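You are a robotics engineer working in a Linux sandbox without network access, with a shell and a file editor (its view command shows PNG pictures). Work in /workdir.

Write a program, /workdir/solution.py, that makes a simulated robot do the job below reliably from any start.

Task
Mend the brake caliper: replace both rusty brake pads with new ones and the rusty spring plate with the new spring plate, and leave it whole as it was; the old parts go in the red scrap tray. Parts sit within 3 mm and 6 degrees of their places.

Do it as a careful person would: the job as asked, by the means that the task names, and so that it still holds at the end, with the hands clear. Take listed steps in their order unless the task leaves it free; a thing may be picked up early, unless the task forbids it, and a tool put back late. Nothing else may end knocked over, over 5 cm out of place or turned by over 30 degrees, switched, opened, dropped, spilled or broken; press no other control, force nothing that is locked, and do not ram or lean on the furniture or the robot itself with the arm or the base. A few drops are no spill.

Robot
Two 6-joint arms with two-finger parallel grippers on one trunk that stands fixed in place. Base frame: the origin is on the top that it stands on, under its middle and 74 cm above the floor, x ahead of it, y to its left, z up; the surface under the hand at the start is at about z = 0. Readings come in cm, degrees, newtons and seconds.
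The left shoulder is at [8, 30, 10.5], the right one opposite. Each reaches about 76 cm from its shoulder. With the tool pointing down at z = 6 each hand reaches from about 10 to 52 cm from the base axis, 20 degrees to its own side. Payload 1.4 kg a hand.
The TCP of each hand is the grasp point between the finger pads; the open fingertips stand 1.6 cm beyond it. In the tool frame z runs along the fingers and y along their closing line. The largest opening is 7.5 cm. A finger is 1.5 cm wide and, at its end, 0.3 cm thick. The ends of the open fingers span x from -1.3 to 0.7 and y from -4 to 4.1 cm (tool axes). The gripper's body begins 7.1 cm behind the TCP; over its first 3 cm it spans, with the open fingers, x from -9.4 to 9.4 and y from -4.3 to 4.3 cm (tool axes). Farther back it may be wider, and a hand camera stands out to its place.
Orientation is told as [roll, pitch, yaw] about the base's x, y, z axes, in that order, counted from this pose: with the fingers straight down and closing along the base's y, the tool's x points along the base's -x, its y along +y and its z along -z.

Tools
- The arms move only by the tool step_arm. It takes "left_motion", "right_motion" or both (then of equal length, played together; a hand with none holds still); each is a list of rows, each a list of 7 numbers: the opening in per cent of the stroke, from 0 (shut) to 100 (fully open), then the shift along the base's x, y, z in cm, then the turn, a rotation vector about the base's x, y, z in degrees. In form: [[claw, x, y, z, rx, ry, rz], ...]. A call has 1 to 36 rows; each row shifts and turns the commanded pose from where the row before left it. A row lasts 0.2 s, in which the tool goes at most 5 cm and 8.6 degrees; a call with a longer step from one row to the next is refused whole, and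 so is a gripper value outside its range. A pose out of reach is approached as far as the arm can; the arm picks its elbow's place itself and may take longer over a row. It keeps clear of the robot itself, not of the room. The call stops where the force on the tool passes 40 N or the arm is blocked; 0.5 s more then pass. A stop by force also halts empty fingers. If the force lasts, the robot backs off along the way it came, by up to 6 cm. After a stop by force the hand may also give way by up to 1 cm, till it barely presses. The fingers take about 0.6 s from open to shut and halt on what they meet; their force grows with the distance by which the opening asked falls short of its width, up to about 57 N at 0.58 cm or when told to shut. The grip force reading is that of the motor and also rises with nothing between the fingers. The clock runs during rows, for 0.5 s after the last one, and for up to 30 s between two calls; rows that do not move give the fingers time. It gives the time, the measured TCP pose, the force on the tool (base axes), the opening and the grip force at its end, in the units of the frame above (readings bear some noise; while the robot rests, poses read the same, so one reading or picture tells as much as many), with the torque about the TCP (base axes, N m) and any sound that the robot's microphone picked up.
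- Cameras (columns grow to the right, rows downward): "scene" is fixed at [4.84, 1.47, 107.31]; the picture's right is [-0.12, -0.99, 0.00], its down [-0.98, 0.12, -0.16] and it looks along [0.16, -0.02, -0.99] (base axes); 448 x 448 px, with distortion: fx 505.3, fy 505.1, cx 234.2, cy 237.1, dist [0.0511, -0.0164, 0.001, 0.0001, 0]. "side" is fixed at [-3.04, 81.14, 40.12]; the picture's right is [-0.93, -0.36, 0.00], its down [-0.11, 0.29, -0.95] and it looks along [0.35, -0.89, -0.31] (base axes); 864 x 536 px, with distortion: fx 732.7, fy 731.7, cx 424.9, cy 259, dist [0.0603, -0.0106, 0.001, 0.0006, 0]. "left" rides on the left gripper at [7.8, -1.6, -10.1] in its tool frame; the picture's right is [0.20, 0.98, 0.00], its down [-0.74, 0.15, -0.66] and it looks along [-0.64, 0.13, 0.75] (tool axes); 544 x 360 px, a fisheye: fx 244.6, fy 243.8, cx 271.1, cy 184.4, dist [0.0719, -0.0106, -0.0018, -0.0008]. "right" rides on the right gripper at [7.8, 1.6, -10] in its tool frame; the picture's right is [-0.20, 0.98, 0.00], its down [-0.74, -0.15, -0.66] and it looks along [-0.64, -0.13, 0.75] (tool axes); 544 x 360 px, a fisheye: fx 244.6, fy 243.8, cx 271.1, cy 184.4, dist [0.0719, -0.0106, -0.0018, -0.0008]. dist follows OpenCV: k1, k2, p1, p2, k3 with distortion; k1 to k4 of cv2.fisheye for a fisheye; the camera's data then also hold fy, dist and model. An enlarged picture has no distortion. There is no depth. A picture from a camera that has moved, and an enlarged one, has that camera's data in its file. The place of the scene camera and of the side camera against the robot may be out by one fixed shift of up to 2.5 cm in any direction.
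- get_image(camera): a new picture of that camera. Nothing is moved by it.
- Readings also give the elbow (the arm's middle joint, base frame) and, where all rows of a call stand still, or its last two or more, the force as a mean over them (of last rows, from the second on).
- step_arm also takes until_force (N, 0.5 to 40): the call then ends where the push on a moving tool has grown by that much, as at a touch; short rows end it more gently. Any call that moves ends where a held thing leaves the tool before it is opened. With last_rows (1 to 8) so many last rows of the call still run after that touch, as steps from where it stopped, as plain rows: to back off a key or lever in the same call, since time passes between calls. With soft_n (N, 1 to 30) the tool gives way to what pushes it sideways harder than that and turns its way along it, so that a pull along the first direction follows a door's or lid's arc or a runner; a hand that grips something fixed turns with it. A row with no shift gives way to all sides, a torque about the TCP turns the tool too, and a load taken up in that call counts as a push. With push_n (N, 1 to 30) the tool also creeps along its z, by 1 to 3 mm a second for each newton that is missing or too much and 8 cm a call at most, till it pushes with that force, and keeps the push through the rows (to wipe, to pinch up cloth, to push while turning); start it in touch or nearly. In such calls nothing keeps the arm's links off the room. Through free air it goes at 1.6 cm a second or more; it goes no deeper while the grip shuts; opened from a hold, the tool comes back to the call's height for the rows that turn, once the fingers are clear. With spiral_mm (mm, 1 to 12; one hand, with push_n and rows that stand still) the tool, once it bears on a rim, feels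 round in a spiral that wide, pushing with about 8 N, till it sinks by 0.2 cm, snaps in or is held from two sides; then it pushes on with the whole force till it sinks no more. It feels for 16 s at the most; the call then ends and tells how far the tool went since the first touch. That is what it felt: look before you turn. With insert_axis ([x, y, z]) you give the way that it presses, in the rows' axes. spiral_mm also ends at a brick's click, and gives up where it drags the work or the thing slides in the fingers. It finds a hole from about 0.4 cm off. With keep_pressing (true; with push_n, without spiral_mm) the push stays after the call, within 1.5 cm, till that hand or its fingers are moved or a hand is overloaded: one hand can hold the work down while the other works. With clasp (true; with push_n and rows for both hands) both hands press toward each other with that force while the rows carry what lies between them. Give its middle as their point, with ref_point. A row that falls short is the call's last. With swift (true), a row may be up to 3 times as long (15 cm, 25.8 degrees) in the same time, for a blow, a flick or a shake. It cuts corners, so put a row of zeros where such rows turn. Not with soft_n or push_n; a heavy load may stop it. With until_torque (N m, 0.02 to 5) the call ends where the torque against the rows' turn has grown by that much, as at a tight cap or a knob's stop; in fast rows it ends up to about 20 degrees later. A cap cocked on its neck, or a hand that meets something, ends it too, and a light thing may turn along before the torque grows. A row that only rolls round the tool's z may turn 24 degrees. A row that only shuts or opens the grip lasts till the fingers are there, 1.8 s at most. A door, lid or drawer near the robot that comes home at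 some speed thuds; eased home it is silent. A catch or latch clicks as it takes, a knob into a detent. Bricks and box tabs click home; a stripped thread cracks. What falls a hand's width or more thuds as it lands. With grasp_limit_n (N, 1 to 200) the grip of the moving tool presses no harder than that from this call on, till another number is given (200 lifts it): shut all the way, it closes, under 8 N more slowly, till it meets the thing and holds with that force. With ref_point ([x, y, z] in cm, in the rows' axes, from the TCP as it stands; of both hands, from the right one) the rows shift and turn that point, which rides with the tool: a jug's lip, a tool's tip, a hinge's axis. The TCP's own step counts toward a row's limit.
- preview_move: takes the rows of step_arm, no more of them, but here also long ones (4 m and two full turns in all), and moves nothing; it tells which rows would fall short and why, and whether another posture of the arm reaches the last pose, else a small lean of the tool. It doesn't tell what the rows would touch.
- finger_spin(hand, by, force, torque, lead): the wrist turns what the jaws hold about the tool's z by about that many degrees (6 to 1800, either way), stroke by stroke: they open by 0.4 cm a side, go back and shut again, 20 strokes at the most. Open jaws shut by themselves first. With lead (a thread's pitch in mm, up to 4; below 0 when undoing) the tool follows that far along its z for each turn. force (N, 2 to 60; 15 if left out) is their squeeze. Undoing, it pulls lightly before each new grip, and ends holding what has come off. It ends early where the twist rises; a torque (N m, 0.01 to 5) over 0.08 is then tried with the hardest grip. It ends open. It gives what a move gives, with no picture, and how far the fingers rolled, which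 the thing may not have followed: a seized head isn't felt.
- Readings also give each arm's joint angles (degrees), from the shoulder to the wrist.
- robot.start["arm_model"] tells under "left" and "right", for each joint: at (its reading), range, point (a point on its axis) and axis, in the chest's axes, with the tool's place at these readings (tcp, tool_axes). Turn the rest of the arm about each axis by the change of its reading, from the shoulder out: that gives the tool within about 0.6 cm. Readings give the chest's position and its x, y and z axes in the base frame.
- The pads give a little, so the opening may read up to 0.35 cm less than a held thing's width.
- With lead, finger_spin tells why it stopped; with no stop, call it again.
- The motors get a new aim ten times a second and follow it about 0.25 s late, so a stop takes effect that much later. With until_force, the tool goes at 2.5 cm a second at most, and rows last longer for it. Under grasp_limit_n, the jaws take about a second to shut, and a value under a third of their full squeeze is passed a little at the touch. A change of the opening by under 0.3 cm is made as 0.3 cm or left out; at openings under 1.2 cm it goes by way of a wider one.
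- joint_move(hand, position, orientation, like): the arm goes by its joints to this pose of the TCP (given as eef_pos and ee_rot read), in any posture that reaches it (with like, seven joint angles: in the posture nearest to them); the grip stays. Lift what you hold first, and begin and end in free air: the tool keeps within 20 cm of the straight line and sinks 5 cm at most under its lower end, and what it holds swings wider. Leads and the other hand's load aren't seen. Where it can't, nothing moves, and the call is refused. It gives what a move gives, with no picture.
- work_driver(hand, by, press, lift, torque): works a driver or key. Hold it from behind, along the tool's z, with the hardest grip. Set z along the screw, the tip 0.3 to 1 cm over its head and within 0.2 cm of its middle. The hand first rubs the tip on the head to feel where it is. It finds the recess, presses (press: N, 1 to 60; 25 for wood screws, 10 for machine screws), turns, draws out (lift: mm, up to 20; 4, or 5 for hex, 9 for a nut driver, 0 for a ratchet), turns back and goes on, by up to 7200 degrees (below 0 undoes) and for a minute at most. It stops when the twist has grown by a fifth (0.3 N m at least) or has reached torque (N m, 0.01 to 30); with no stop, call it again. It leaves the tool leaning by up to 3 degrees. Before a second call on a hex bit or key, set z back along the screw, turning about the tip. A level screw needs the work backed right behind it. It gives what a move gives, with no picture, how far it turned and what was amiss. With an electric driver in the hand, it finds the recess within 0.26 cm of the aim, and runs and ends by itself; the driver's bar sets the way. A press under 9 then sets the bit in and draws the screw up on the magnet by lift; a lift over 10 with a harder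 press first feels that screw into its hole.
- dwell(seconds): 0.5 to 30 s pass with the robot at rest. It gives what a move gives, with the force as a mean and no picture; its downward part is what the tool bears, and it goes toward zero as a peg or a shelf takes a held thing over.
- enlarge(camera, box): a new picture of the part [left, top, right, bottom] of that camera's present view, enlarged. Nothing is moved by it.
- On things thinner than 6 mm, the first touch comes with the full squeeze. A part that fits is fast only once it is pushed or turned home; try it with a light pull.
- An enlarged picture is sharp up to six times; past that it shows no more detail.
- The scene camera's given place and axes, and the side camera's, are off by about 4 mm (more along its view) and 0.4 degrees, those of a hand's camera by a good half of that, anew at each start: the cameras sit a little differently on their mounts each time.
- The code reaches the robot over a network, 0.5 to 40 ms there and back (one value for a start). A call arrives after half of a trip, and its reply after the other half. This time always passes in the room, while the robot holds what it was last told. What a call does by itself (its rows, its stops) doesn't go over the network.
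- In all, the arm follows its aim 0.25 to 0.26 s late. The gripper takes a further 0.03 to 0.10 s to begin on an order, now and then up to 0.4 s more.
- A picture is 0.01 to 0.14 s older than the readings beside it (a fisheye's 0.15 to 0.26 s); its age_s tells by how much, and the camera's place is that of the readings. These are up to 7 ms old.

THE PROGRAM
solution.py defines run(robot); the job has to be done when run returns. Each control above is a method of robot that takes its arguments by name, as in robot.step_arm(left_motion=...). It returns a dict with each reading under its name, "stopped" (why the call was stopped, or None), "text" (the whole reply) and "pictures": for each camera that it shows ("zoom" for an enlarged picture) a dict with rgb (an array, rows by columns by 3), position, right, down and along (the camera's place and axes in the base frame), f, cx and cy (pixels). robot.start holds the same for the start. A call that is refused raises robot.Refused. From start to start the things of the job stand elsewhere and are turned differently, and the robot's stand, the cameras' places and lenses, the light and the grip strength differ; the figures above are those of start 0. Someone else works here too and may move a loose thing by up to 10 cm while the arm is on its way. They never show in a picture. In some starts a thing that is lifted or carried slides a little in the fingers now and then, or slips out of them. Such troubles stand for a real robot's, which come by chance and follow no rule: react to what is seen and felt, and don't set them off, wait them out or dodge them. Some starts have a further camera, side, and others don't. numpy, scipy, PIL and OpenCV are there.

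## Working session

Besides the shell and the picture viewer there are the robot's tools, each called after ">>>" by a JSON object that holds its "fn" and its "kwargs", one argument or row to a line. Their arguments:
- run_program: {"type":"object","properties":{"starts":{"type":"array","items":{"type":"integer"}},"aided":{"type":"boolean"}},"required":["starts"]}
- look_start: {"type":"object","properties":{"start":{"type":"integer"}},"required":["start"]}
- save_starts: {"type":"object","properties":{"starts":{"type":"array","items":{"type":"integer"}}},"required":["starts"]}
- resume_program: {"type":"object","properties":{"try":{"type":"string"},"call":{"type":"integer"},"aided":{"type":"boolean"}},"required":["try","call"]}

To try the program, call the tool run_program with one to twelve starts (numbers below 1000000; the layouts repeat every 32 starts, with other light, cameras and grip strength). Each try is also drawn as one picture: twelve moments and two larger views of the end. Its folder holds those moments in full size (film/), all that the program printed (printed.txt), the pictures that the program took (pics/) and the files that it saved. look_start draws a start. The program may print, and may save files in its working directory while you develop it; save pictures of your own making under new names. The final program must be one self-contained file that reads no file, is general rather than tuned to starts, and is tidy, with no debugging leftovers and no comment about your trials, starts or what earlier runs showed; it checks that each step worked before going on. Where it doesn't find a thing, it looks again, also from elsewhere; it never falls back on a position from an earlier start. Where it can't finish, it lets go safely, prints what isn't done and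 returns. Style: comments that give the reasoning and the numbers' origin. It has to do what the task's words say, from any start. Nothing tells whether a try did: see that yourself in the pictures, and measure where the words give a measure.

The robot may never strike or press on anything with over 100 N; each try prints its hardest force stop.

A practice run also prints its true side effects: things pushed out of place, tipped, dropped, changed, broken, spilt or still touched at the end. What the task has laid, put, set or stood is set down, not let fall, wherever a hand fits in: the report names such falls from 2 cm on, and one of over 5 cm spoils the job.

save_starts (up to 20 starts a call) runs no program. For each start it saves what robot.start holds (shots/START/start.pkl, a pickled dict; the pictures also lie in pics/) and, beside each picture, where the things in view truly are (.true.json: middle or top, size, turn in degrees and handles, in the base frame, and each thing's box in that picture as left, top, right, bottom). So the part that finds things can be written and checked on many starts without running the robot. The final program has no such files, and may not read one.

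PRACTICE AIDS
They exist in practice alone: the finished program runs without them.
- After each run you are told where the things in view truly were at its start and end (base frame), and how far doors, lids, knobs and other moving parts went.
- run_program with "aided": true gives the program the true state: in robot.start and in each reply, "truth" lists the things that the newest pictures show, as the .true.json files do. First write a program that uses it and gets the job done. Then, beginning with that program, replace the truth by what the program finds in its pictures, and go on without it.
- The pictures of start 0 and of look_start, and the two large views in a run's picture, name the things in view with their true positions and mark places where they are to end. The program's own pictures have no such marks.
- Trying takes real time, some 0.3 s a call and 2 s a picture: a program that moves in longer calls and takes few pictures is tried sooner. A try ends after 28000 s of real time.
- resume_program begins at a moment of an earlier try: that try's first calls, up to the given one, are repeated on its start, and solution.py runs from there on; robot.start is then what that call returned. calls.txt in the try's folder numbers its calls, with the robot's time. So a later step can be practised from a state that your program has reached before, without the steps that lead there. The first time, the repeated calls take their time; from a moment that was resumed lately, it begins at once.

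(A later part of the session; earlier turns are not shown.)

```bash
cd /workdir && ls -la . src dev dev/old/src_ctx4 && wc -l src/*.py
```

```text
.:
total 112
drwxr-xr-x  9 agent agent  4096 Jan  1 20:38 .
drwxr-xr-x 22 root  root   4096 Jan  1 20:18 ..
drwxr-xr-x  2 agent agent  4096 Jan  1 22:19 __pycache__
drwxr-xr-x  3 agent agent  4096 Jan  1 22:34 dev
drwxr-xr-x  2 agent agent  4096 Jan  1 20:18 pics
drwxr-xr-x 39 agent agent  4096 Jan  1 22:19 runs
drwxr-xr-x 34 agent agent  4096 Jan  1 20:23 shots
-rw-r--r--  1 agent agent 69940 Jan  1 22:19 solution.py
drwxr-xr-x  2 agent agent  4096 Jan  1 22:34 src
drwxr-xr-x  3 agent agent  4096 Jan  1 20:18 start0

dev:
total 10516
drwxr-xr-x 3 agent agent    4096 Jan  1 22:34 .
drwxr-xr-x 9 agent agent    4096 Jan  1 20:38 ..
-rw-r--r-- 1 agent agent    2430 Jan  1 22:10 aid.py
-rw-r--r-- 1 agent agent   69940 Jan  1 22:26 aided_ok.py
-rw-r--r-- 1 agent agent    1752 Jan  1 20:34 cam.py
-rw-r--r-- 1 agent agent     550 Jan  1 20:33 cams.py
-rw-r--r-- 1 agent agent    4037 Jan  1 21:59 dbg.py
-rw-r--r-- 1 agent agent    1753 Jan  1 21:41 feas.py
-rw-r--r-- 1 agent agent    1715 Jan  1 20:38 fit0.py
-rw-r--r-- 1 agent agent   41579 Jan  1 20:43 fit1.pkl
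-rw-r--r-- 1 agent agent    1444 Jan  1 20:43 fit1.py
-rw-r--r-- 1 agent agent   21571 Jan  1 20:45 fit2.pkl
-rw-r--r-- 1 agent agent    2409 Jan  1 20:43 fit2.py
-rw-r--r-- 1 agent agent    1939 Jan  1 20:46 fit3.py
-rw-r--r-- 1 agent agent    1278 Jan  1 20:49 fit4.py
-rw-r--r-- 1 agent agent    1418 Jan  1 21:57 fit5.py
-rw-r--r-- 1 agent agent    1084 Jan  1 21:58 fit6.py
-rw-r--r-- 1 agent agent     663 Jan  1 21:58 fit7.py
-rw-r--r-- 1 agent agent    2823 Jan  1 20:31 kin.py
-rw-r--r-- 1 agent agent    1432 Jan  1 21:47 lib.py
-rw-r--r-- 1 agent agent     365 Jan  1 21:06 logger.py
-rw-r--r-- 1 agent agent 1157034 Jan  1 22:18 m.png
-rwxr-xr-x 1 agent agent      83 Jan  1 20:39 mk.sh
-rw-r--r-- 1 agent agent    3161 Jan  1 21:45 mock.py
-rw-r--r-- 1 agent agent    3139 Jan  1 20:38 model0.py
-rw-r--r-- 1 agent agent     474 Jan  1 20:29 mont.py
drwxr-xr-x 3 agent agent    4096 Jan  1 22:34 old
-rw-r--r-- 1 agent agent    2456 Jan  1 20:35 pick.py
-rw-r--r-- 1 agent agent    1036 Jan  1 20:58 plot.py
-rw-r--r-- 1 agent agent 4586321 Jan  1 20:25 scenes0.png
-rw-r--r-- 1 agent agent 4706165 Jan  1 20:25 scenes1.png
-rw-r--r-- 1 agent agent     594 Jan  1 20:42 t1.py
-rw-r--r-- 1 agent agent     824 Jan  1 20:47 t2.py
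-rw-r--r-- 1 agent agent     868 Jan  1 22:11 t3.py
-rw-r--r-- 1 agent agent    1239 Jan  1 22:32 t4.py
-rw-r--r-- 1 agent agent    1035 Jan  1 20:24 truths.py
-rw-r--r-- 1 agent agent    1136 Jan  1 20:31 x1.py
-rw-r--r-- 1 agent agent     973 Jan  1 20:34 x2.py
-rw-r--r-- 1 agent agent    2730 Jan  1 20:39 x3.py
-rw-r--r-- 1 agent agent     654 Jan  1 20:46 x4.py
-rw-r--r-- 1 agent agent     546 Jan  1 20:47 x5.py
-rw-r--r-- 1 agent agent    2417 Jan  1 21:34 x_X.py
-rw-r--r-- 1 agent agent    1446 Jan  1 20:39 x_base.py
-rw-r--r-- 1 agent agent    1173 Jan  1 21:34 x_cal.py
-rw-r--r-- 1 agent agent    6633 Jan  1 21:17 x_pin.py
-rw-r--r-- 1 agent agent     880 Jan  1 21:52 x_play.py
-rw-r--r-- 1 agent agent     666 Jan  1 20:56 x_steps.py

dev/old/src_ctx4:
total 92
drwxr-xr-x 2 agent agent  4096 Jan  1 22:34 .
drwxr-xr-x 3 agent agent  4096 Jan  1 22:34 ..
-rw-r--r-- 1 agent agent  2060 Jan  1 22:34 a_geom.py
-rw-r--r-- 1 agent agent  3821 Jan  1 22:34 b_cam.py
-rw-r--r-- 1 agent agent  4921 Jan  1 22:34 c_shape.py
-rw-r--r-- 1 agent agent  4957 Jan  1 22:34 d_parts.py
-rw-r--r-- 1 agent agent  8439 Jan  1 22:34 e_track.py
-rw-r--r-- 1 agent agent  3179 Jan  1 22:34 f_chain.py
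-rw-r--r-- 1 agent agent 11216 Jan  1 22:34 g_arm.py
-rw-r--r-- 1 agent agent  7956 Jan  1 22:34 h_plan.py
-rw-r--r-- 1 agent agent  3509 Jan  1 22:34 i_find.py
-rw-r--r-- 1 agent agent  5393 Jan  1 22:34 j_hand.py
-rw-r--r-- 1 agent agent 11605 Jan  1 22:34 k_job.py

src:
total 108
drwxr-xr-x 2 agent agent  4096 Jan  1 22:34 .
drwxr-xr-x 9 agent agent  4096 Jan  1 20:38 ..
-rw-r--r-- 1 agent agent  2060 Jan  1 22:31 a_geom.py
-rw-r--r-- 1 agent agent  5000 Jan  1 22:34 b_cam.py
-rw-r--r-- 1 agent agent  4921 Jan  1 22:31 c_shape.py
-rw-r--r-- 1 agent agent  5030 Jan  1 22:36 d_parts.py
-rw-r--r-- 1 agent agent  3934 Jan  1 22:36 d_things.py
-rw-r--r-- 1 agent agent  8439 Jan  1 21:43 e_track.py
-rw-r--r-- 1 agent agent  2965 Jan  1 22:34 f_chain.py
-rw-r--r-- 1 agent agent 10475 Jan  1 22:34 g_arm.py
-rw-r--r-- 1 agent agent  7837 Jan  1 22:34 h_plan.py
-rw-r--r-- 1 agent agent  3462 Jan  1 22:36 i_find.py
-rw-r--r-- 1 agent agent  8377 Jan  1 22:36 i_sight.py
-rw-r--r-- 1 agent agent  6177 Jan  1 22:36 j_hand.py
-rw-r--r-- 1 agent agent  6851 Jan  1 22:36 k_job.py
   94 src/a_geom.py
  110 src/b_cam.py
  102 src/c_shape.py
   93 src/d_parts.py
   79 src/d_things.py
  149 src/e_track.py
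   65 src/f_chain.py
  214 src/g_arm.py
  152 src/h_plan.py
   60 src/i_find.py
  160 src/i_sight.py
  123 src/j_hand.py
  132 src/k_job.py
 1533 total
```

```bash
cd /workdir && cat src/a_geom.py src/b_cam.py src/c_shape.py src/d_parts.py
```

```text
import collections
import copy
import itertools

import cv2
import numpy as np
from scipy import ndimage
from scipy.spatial import ConvexHull
from scipy.spatial.distance import cdist
from scipy.spatial.transform import Rotation


# ---------------------------------------------------------------------------
# Poses (4 x 4 matrices; cm and degrees)
# ---------------------------------------------------------------------------

DOWN = np.diag([-1.0, 1.0, -1.0])  # the tool's axes at roll = pitch = yaw = 0


def rot(v):
    """The matrix of a rotation vector."""
    return cv2.Rodrigues(np.radians(np.asarray(v, float)))[0]


def rvec(R):
    """The rotation vector of a matrix."""
    return np.degrees(Rotation.from_matrix(R[:3, :3]).as_rotvec())


def pose(p=(0, 0, 0), R=None):
    T = np.eye(4)
    T[:3, 3] = p
    if R is not None:
        T[:3, :3] = R
    return T


def move(x=0.0, y=0.0, z=0.0):
    return pose((x, y, z))


def turn(x=0.0, y=0.0, z=0.0):
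    return pose(R=rot((x, y, z)))


def flat(x, y, yaw, z=0.0):
    return pose((x, y, z), rot((0, 0, yaw)))


def inv(T):
    return pose(-T[:3, :3].T @ T[:3, 3], T[:3, :3].T)


def apply(T, P):
    return np.asarray(P, float) @ T[:3, :3].T + T[:3, 3]


def yaw_of(T):
    return np.degrees(np.arctan2(T[1, 0] - T[0, 1], T[0, 0] + T[1, 1]))


def norm(v):
    return float(np.linalg.norm(v))


def unit(v):
    v = np.asarray(v, float)
    return v / (np.linalg.norm(v, axis=-1, keepdims=True) + 1e-12)


def square(M):
    """The rotation nearest to a matrix of rounded axes."""
    u, _, v = np.linalg.svd(np.asarray(M, float))
    return u @ v


def gap(A, B):
    """Shift and turn (in the frame that both are given in) from pose A to pose B."""
    return np.r_[B[:3, 3] - A[:3, 3], rvec(B[:3, :3] @ A[:3, :3].T)]


def nudge(T, d):
    """Pose T after the shift and turn d, the inverse of gap."""
    return pose(T[:3, 3] + d[:3], rot(d[3:]) @ T[:3, :3])


def twist(d):
    return pose(d[:3], rot(d[3:]))


def tilt_of(T):
    return np.degrees(np.arccos(np.clip(T[2, 2], -1, 1)))


# ---------------------------------------------------------------------------
# Pictures
# ---------------------------------------------------------------------------

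class Picture:
    """A picture with its lens model; T is the camera's pose (x right, y down, z along)."""

    def __init__(self, data):
        self.rgb = np.ascontiguousarray(data["rgb"][..., :3])
        self.h, self.w = self.rgb.shape[:2]
        self.T = pose(data["position"], square(np.array([data["right"], data["down"], data["along"]]).T))
        self.f = np.array([data["f"], data.get("fy", data["f"])], float)
        self.c = np.array([data["cx"], data["cy"]], float)
        self.model = data.get("model")
        self.k = np.array(data.get("dist", [0] * 5), float)
        self._features = {}

    def _fisheye(self, t):
        t2, k = np.minimum(t * t, 2.5), self.k
        return 1 + t2 * (k[0] + t2 * (k[1] + t2 * (k[2] + t2 * k[3])))

    def pixels(self, X):
        """Where points, given in the camera's frame, appear."""
        if self.model == "fisheye":
            r = np.hypot(X[..., 0], X[..., 1]) + 1e-9
            t = np.arctan2(r, X[..., 2])
            return X[..., :2] * (t * self._fisheye(t) / r)[..., None] * self.f + self.c
        u = X[..., :2] / np.maximum(X[..., 2:], 1e-3)
        if self.model:
            k, x, y = self.k, u[..., :1], u[..., 1:]
            r2 = np.minimum(x * x + y * y, 1.5)
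            skew = np.concatenate([2 * k[2] * x * y + k[3] * (r2 + 2 * x * x),
                                   k[2] * (r2 + 2 * y * y) + 2 * k[3] * x * y], -1)
            u = u * (1 + r2 * (k[0] + r2 * (k[1] + r2 * k[4]))) + np.clip(skew, -0.02, 0.02)
        return u * self.f + self.c

    def project(self, P):
        return self.pixels(apply(inv(self.T), P))

    def rays(self, uv):
        """The unit directions, in the camera's frame, in which pixels look."""
        d = (np.asarray(uv, float) - self.c) / self.f
        if self.model == "fisheye":
            r = np.linalg.norm(d, axis=-1, keepdims=True) + 1e-9
            t = r
            for _ in range(7):
                t = r / self._fisheye(t)
            return np.concatenate([d / r * np.sin(t), np.cos(t)], -1)
        u, one = d, np.ones_like(d[..., :1])
        for _ in range(5 if self.model else 0):
            u = u + d - (self.pixels(np.concatenate([u, one], -1)) - self.c) / self.f
        return unit(np.concatenate([u, one], -1))

    def on_level(self, uv, z):
        """Where the pixels' rays meet the level plane at height z."""
        d = self.rays(uv) @ self.T[:3, :3].T
        return self.T[:3, 3] + d * (z - self.T[2, 3]) / np.minimum(d[..., 2:], -1e-3)

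    def inside(self, uv, border=3):
        ok = (uv[..., 0] > border) & (uv[..., 0] < self.w - 1 - border)
        ok &= (uv[..., 1] > border) & (uv[..., 1] < self.h - 1 - border)
        if self.model == "fisheye":  # the image circle ends just inside the picture's width
            ok &= np.linalg.norm(uv - self.c, axis=-1) < 0.48 * self.w
        return ok

    def features(self, blur):
        """Lightness, yellowness and redness; the last two hardly change with the light."""
        if blur not in self._features:
            rgb = cv2.GaussianBlur(self.rgb.astype(np.float32), (0, 0), blur)
            self._features[blur] = tint(rgb)
        return self._features[blur]


def tint(rgb):
    r, g, b = rgb[..., 0], rgb[..., 1], rgb[..., 2]
    mean = (r + g + b) / 3 + 20  # the 20 keeps the grain of dark parts down
    return np.stack([np.log(mean), (0.5 * (r + g) - b) / mean, (r - g) / mean], -1).astype(np.float32)


def sample(image, uv):
    """Bilinear lookup at an array (n, m, 2) of pixels."""
    uv = np.asarray(uv, np.float32)
    return cv2.remap(image, uv[..., 0], uv[..., 1], cv2.INTER_LINEAR, borderMode=cv2.BORDER_REPLICATE)


def shoot(robot, camera, lens, T, points):
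    """A new picture from a camera at pose T; given points, only the part of it around them, enlarged."""
    if points is None:
        return Picture(robot.get_image(camera=camera)["pictures"][camera])
    uv, size = lens.pixels(apply(inv(T), points)), np.array([lens.w, lens.h])
    low, high = np.clip(uv.min(0), 0, size), np.clip(uv.max(0), 0, size)
    side = np.clip((high - low).max() + 20, 100, 300)  # beyond six times, enlarging shows no more
    corner = np.clip((low + high - side) / 2, 0, size - side)
    box = [int(v) for v in (*corner, *(corner + side))]
    return Picture(robot.enlarge(camera=camera, box=box)["pictures"]["zoom"])


class Stand:
    """A camera that is fixed in the room; shift is by how much its place is off, once that is known."""

    def __init__(self, robot, name):
        self.robot, self.name, self.lens = robot, name, Picture(robot.start["pictures"][name])
        self.shift, self.aligned = np.eye(4), False

    def picture(self, points=None):
        pic = shoot(self.robot, self.name, self.lens, self.shift @ self.lens.T, points)
        pic.T = self.shift @ pic.T
        return pic


# ---------------------------------------------------------------------------
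# Shapes: unions of convex solids
# ---------------------------------------------------------------------------

# The materials and their typical colours; GREY is the bench and the robot.
GREY, YELLOW, NAVY, BLUE, RUST, BLACK, STEEL, WOOD, RED = range(9)
TINTS = tint(np.array([(120, 120, 120), (180, 130, 25), (50, 70, 115), (25, 85, 190), (125, 72, 52),
                       (30, 30, 30), (180, 180, 180), (205, 165, 110), (170, 45, 45)], np.float32))


class Shape:
    def __init__(self, solids):
        self.solids = solids
        planes, first, ends, sides, material, corners = [], [], [], [], [], []
        for stuff, points in solids:
            hull = ConvexHull(points)
            eq = hull.equations
            same = (np.abs(eq[:, None] - eq[None]).max(-1) < 1e-5).argmax(1)
            kept, face = np.unique(same, return_inverse=True)
            for i, simplex in enumerate(hull.simplices):
                for k, j in enumerate(hull.neighbors[i]):
                    if i < j and face[i] != face[j]:
                        ends.append(np.delete(simplex, k) + len(corners))
                        sides.append((face[i] + len(planes), face[j] + len(planes)))
            first.append(len(planes))
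            planes.extend(eq[kept])
            material.extend([stuff] * len(kept))
            corners.extend(points)
        self.planes, self.first = np.array(planes, np.float32), np.array(first)
        self.ends, self.sides = np.array(ends, int).reshape(-1, 2), np.array(sides, int).reshape(-1, 2)
        self.material, self.corners = np.array(material), np.array(corners, float)
        self.solid = np.repeat(np.arange(len(first)), np.diff(np.r_[first, len(planes)]))
        self.low, self.high = self.corners.min(0), self.corners.max(0)
        self.middle = (self.low + self.high) / 2
        self.radius = np.linalg.norm(self.corners - self.middle, axis=1).max()

    def outline(self, spacing):
        """Points along all edges, one to a cube of that size; they stand for the shape in clearance tests."""
        a, b = self.corners[self.ends[:, 0]], self.corners[self.ends[:, 1]]
        lines = [np.linspace(p, q, int(2 * norm(q - p) / spacing) + 2) for p, q in zip(a, b)]
        P = np.vstack([self.corners, *lines])
        return P[np.unique(np.floor(P / spacing), axis=0, return_index=True)[1]]

    def cast(self, origin, dirs):
        """Distance to the first hit (inf for none) and the plane hit, for rays in the shape's frame."""
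        depth, plane = np.full(len(dirs), np.inf), np.zeros(len(dirs), int)
        to = self.middle - origin
        along = dirs @ to
        near = np.flatnonzero((to @ to - along ** 2 < self.radius ** 2) & (along > -self.radius))
        height = (self.planes[:, :3] @ origin + self.planes[:, 3]).astype(np.float32)
        for i in range(0, len(near), 2000):
            part = near[i:i + 2000]
            rate = self.planes[:, :3] @ dirs[part].T.astype(np.float32)
            rate[np.abs(rate) < 1e-7] = 1e-7
            t = -height[:, None] / rate
            into = np.where(rate < 0, t, -np.inf)
            enter = np.maximum.reduceat(into, self.first)
            leave = np.minimum.reduceat(np.where(rate > 0, t, np.inf), self.first)
            enter[(enter > leave) | (enter < 0)] = np.inf
            solid = enter.argmin(0)
            depth[part] = enter.min(0)
            plane[part] = np.where(self.solid[:, None] == solid, into, -np.inf).argmax(0)
        return depth, plane

    def distance(self, P):
        """A lower bound of the points' distance from the shape; negative inside it."""
        height = self.planes[:, :3] @ P.T + self.planes[:, 3:]
        return np.maximum.reduceat(height, self.first).min(0)


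def block(stuff, x, y, z):
    return [(stuff, np.array([(a, b, c) for a in x for b in y for c in z], float))]


def plate(stuff, x, profile):
    """A convex profile of (y, z) points, drawn out along x."""
    return [(stuff, np.array([(a, b, c) for a in x for b, c in profile], float))]


def bevelled(stuff, x, y, z, bevel):
    """A block with its upper edges cut off."""
    top = block(stuff, (x[0] + bevel, x[1] - bevel), (y[0] + bevel, y[1] - bevel), z[1:])[0][1]
    return [(stuff, np.vstack([block(stuff, x, y, (z[0], z[1] - bevel))[0][1], top]))]


def turned(stuff, rings, y, z, n=20):
    """A body of revolution about a line along x; rings are (x, radius)."""
    a = np.arange(n) * 2 * np.pi / n
    return [(stuff, np.vstack([np.c_[np.full(n, x), y + r * np.cos(a), z + r * np.sin(a)] for x, r in rings]))]


def mirrored(solids, *axes):
    for axis in axes:
        flip = np.where(np.arange(3) == axis, -1, 1)
        solids = solids + [(stuff, points * flip) for stuff, points in solids]
    return solids


def placed(solids, T):
    return [(stuff, apply(T, points)) for stuff, points in solids]


# ---------------------------------------------------------------------------
# The things of the job. Their sizes were measured in close-up pictures.
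# The caliper's frame has its origin on the bench under its middle, x along the
# pins toward their heads, y along the pads and z up.
# ---------------------------------------------------------------------------

WALL_IN, WALL_OUT, WALL_TOP = 2.63, 4.0, 9.4  # the two walls that carry the pins
WINDOW, BRIDGE_TOP = 5.08, 9.0                # the bridges join the walls at y = +-WINDOW
DISC_TOP = 6.6
PAD_HEIGHT, PAD_PLATE, PAD_TAB = 8.8, 0.5, 2.4
HANDLE_HEIGHT, HANDLE_WIDTH = 3.4, 1.6        # the bow on the spring plate
SHAFT, HEAD, HEAD_RADIUS = 8.5, 2.2, 0.63     # a pin
TRAY_FLOOR, TRAY_RIM, TRAY_INSIDE = 0.4, 3.5, (10.2, 11.2)

# Where the parts sit in the caliper, and the new pads in their holder.
PAD_SEATS = [turn(z=a) @ move(2.57, 0, 2.8) for a in (0, 180)]
SPRING_SEAT = move(z=7.2)
PIN_SEATS = [move(WALL_OUT, y, 8.48) for y in (-3.8, 3.8)]
HOLDER_SEATS = [turn(z=a) @ move(3.56, 0, 0.4) for a in (0, 180)]


def caliper_solids():
    x = (WALL_IN, WALL_OUT)
    quarter = plate(YELLOW, x, [(2.9, 1), (5.2, 1), (7.2, 4), (7.2, 8.4), (6.2, WALL_TOP), (3.3, WALL_TOP), (2.9, 9)])
    quarter += plate(YELLOW, x, [(1.8, 1), (2.9, 1), (2.9, 6.3), (1.8, 4.8)])
    quarter += turned(YELLOW, [(WALL_OUT, 2.0), (5.45, 2.0), (6.1, 1.6)], 3.9, 4.1)
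    quarter += turned(BLACK, [(WALL_OUT, 0.68), (4.45, 0.68)], 6.3, 6.6, 6)
    quarter += block(YELLOW, (1.08, WALL_IN), (WINDOW, 6.4), (1, 6.8))
    bridge = plate(YELLOW, (-WALL_IN, WALL_IN), [(WINDOW, 6.8), (7.2, 6.8), (7.2, 8.4), (6.6, BRIDGE_TOP),
                                                 (WINDOW + 0.3, BRIDGE_TOP), (WINDOW, BRIDGE_TOP - 0.3)])
    return (bevelled(NAVY, (-8.5, 8.5), (-8.8, 8.8), (0, 1), 0.2) + mirrored(quarter, 0, 1) + mirrored(bridge, 1)
            + mirrored(block(YELLOW, x, (-1.8, 1.8), (1, 4.8)), 0) + block(GREY, (-1, 1), (-8, 8), (1, DISC_TOP)))


def pad_solids(stuff, lining):
    """The origin is at the foot of the plate's back; the lining faces -x."""
    x, top = (-PAD_PLATE, 0), PAD_HEIGHT
    half = plate(stuff, x, [(1.2, 5.2), (1.8, 5.2), (1.2, 6)])
    half += plate(stuff, x, [(2.8, 5.2), (4.8, 5.2), (4.8, 6.2), (4.4, 6.6), (3.2, 6.6), (2.8, 6.2)])
    tab = plate(stuff, x, [(-1.2, 5.2), (1.2, 5.2), (1.2, top - 0.5), (0.7, top), (-0.7, top), (-1.2, top - 0.5)])
    return (block(stuff, x, (-5, 5), (0, 5.2)) + tab + mirrored(half, 1)
            + bevelled(lining, (-1.5, -PAD_PLATE), (-4.7, 4.7), (0, 4.4), 0.13))


def spring_solids(stuff):
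    """The origin is under the handle; the wings, which the pins hold down, lie along y."""
    half = block(stuff, (-1.95, 1.95), (0.78, 1.6), (0, 0.14))
    half += plate(stuff, (-0.9, 0.9), [(1.6, 0), (1.46, 0.14), (2.0, 0.88), (2.05, 0.74)])
    half += block(stuff, (-0.9, 0.9), (2.0, 4.9), (0.74, 0.88))
    half += block(stuff, (-0.9, 0.9), (0.66, HANDLE_WIDTH / 2), (0, HANDLE_HEIGHT))
    return block(stuff, (-0.9, 0.9), (-0.66, 0.66), (HANDLE_HEIGHT - 0.14, HANDLE_HEIGHT)) + mirrored(half, 1)


def pin_solids():
    """The origin is on the axis where the head begins; the shaft points along -x."""
    return (turned(BLACK, [(0, HEAD_RADIUS), (HEAD, HEAD_RADIUS)], 0, 0)
            + turned(STEEL, [(0, 0.24), (0.45 - SHAFT, 0.24), (-SHAFT, 0.04)], 0, 0))


def holder_solids():
    y = (-5.6, 5.6)
    return (block(WOOD, (-5, 5), y, (0, 0.4)) + block(WOOD, (-1.95, 1.95), y, (0.4, 2.35))
            + mirrored(block(WOOD, (3.7, 5), y, (0.4, 2.35)), 0))


def tray_solids():
    (a, b), z = TRAY_INSIDE, (0, TRAY_RIM)
    return (block(RED, (-a, a), (-b, b), (0, TRAY_FLOOR)) + mirrored(block(RED, (a, 11), (-12, 12), z), 0)
            + mirrored(block(RED, (-a, a), (b, 12), z), 1))


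def finger_solids():
    """In the tool's frame, shut: a blade that flares away from the camera. Rows are z, x from, x to, thickness."""
    cuts = [(1.6, -0.45, 0.7, 0.25), (0.3, -1.55, 0.8, 0.5), (-3.8, -5, 1.15, 2.2), (-5.3, -9.2, 1.5, 2.3)]
    rings = [[(x, y, z) for x in (x0, x1) for y in (0, thick)] for z, x0, x1, thick in cuts]
    return [(GREY, np.array(a + b, float)) for a, b in zip(rings, rings[1:])]


def palm_solids():
    """The rest of the hand: rail, housing, motor and the camera on its bracket."""
    return (block(GREY, (-9.4, 1.9), (-5.5, 5.5), (-7.1, -5.2)) + block(GREY, (-9.4, 1.9), (-4.3, 4.3), (-10.1, -7.1))
            + block(GREY, (-8, -0.4), (-3.8, 3.8), (-19, -10.1)))


CALIPER, HOLDER, TRAY, PIN = map(Shape, (caliper_solids(), holder_solids(), tray_solids(), pin_solids()))
OLD_PAD, NEW_PAD = Shape(pad_solids(RUST, BLACK)), Shape(pad_solids(BLUE, GREY))
OLD_SPRING, NEW_SPRING = Shape(spring_solids(RUST)), Shape(spring_solids(STEEL))
HEADS = Shape(sum((placed(pin_solids()[:1], T) for T in PIN_SEATS), []))
FINGERS = [Shape(mirrored(finger_solids(), 1)[k:k + 3]) for k in (0, 3)]
PALM = Shape(palm_solids())
CAMERA = Shape(block(GREY, (0, 9.6), (-2.9, 2.9), (-13, -9.8)))
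```

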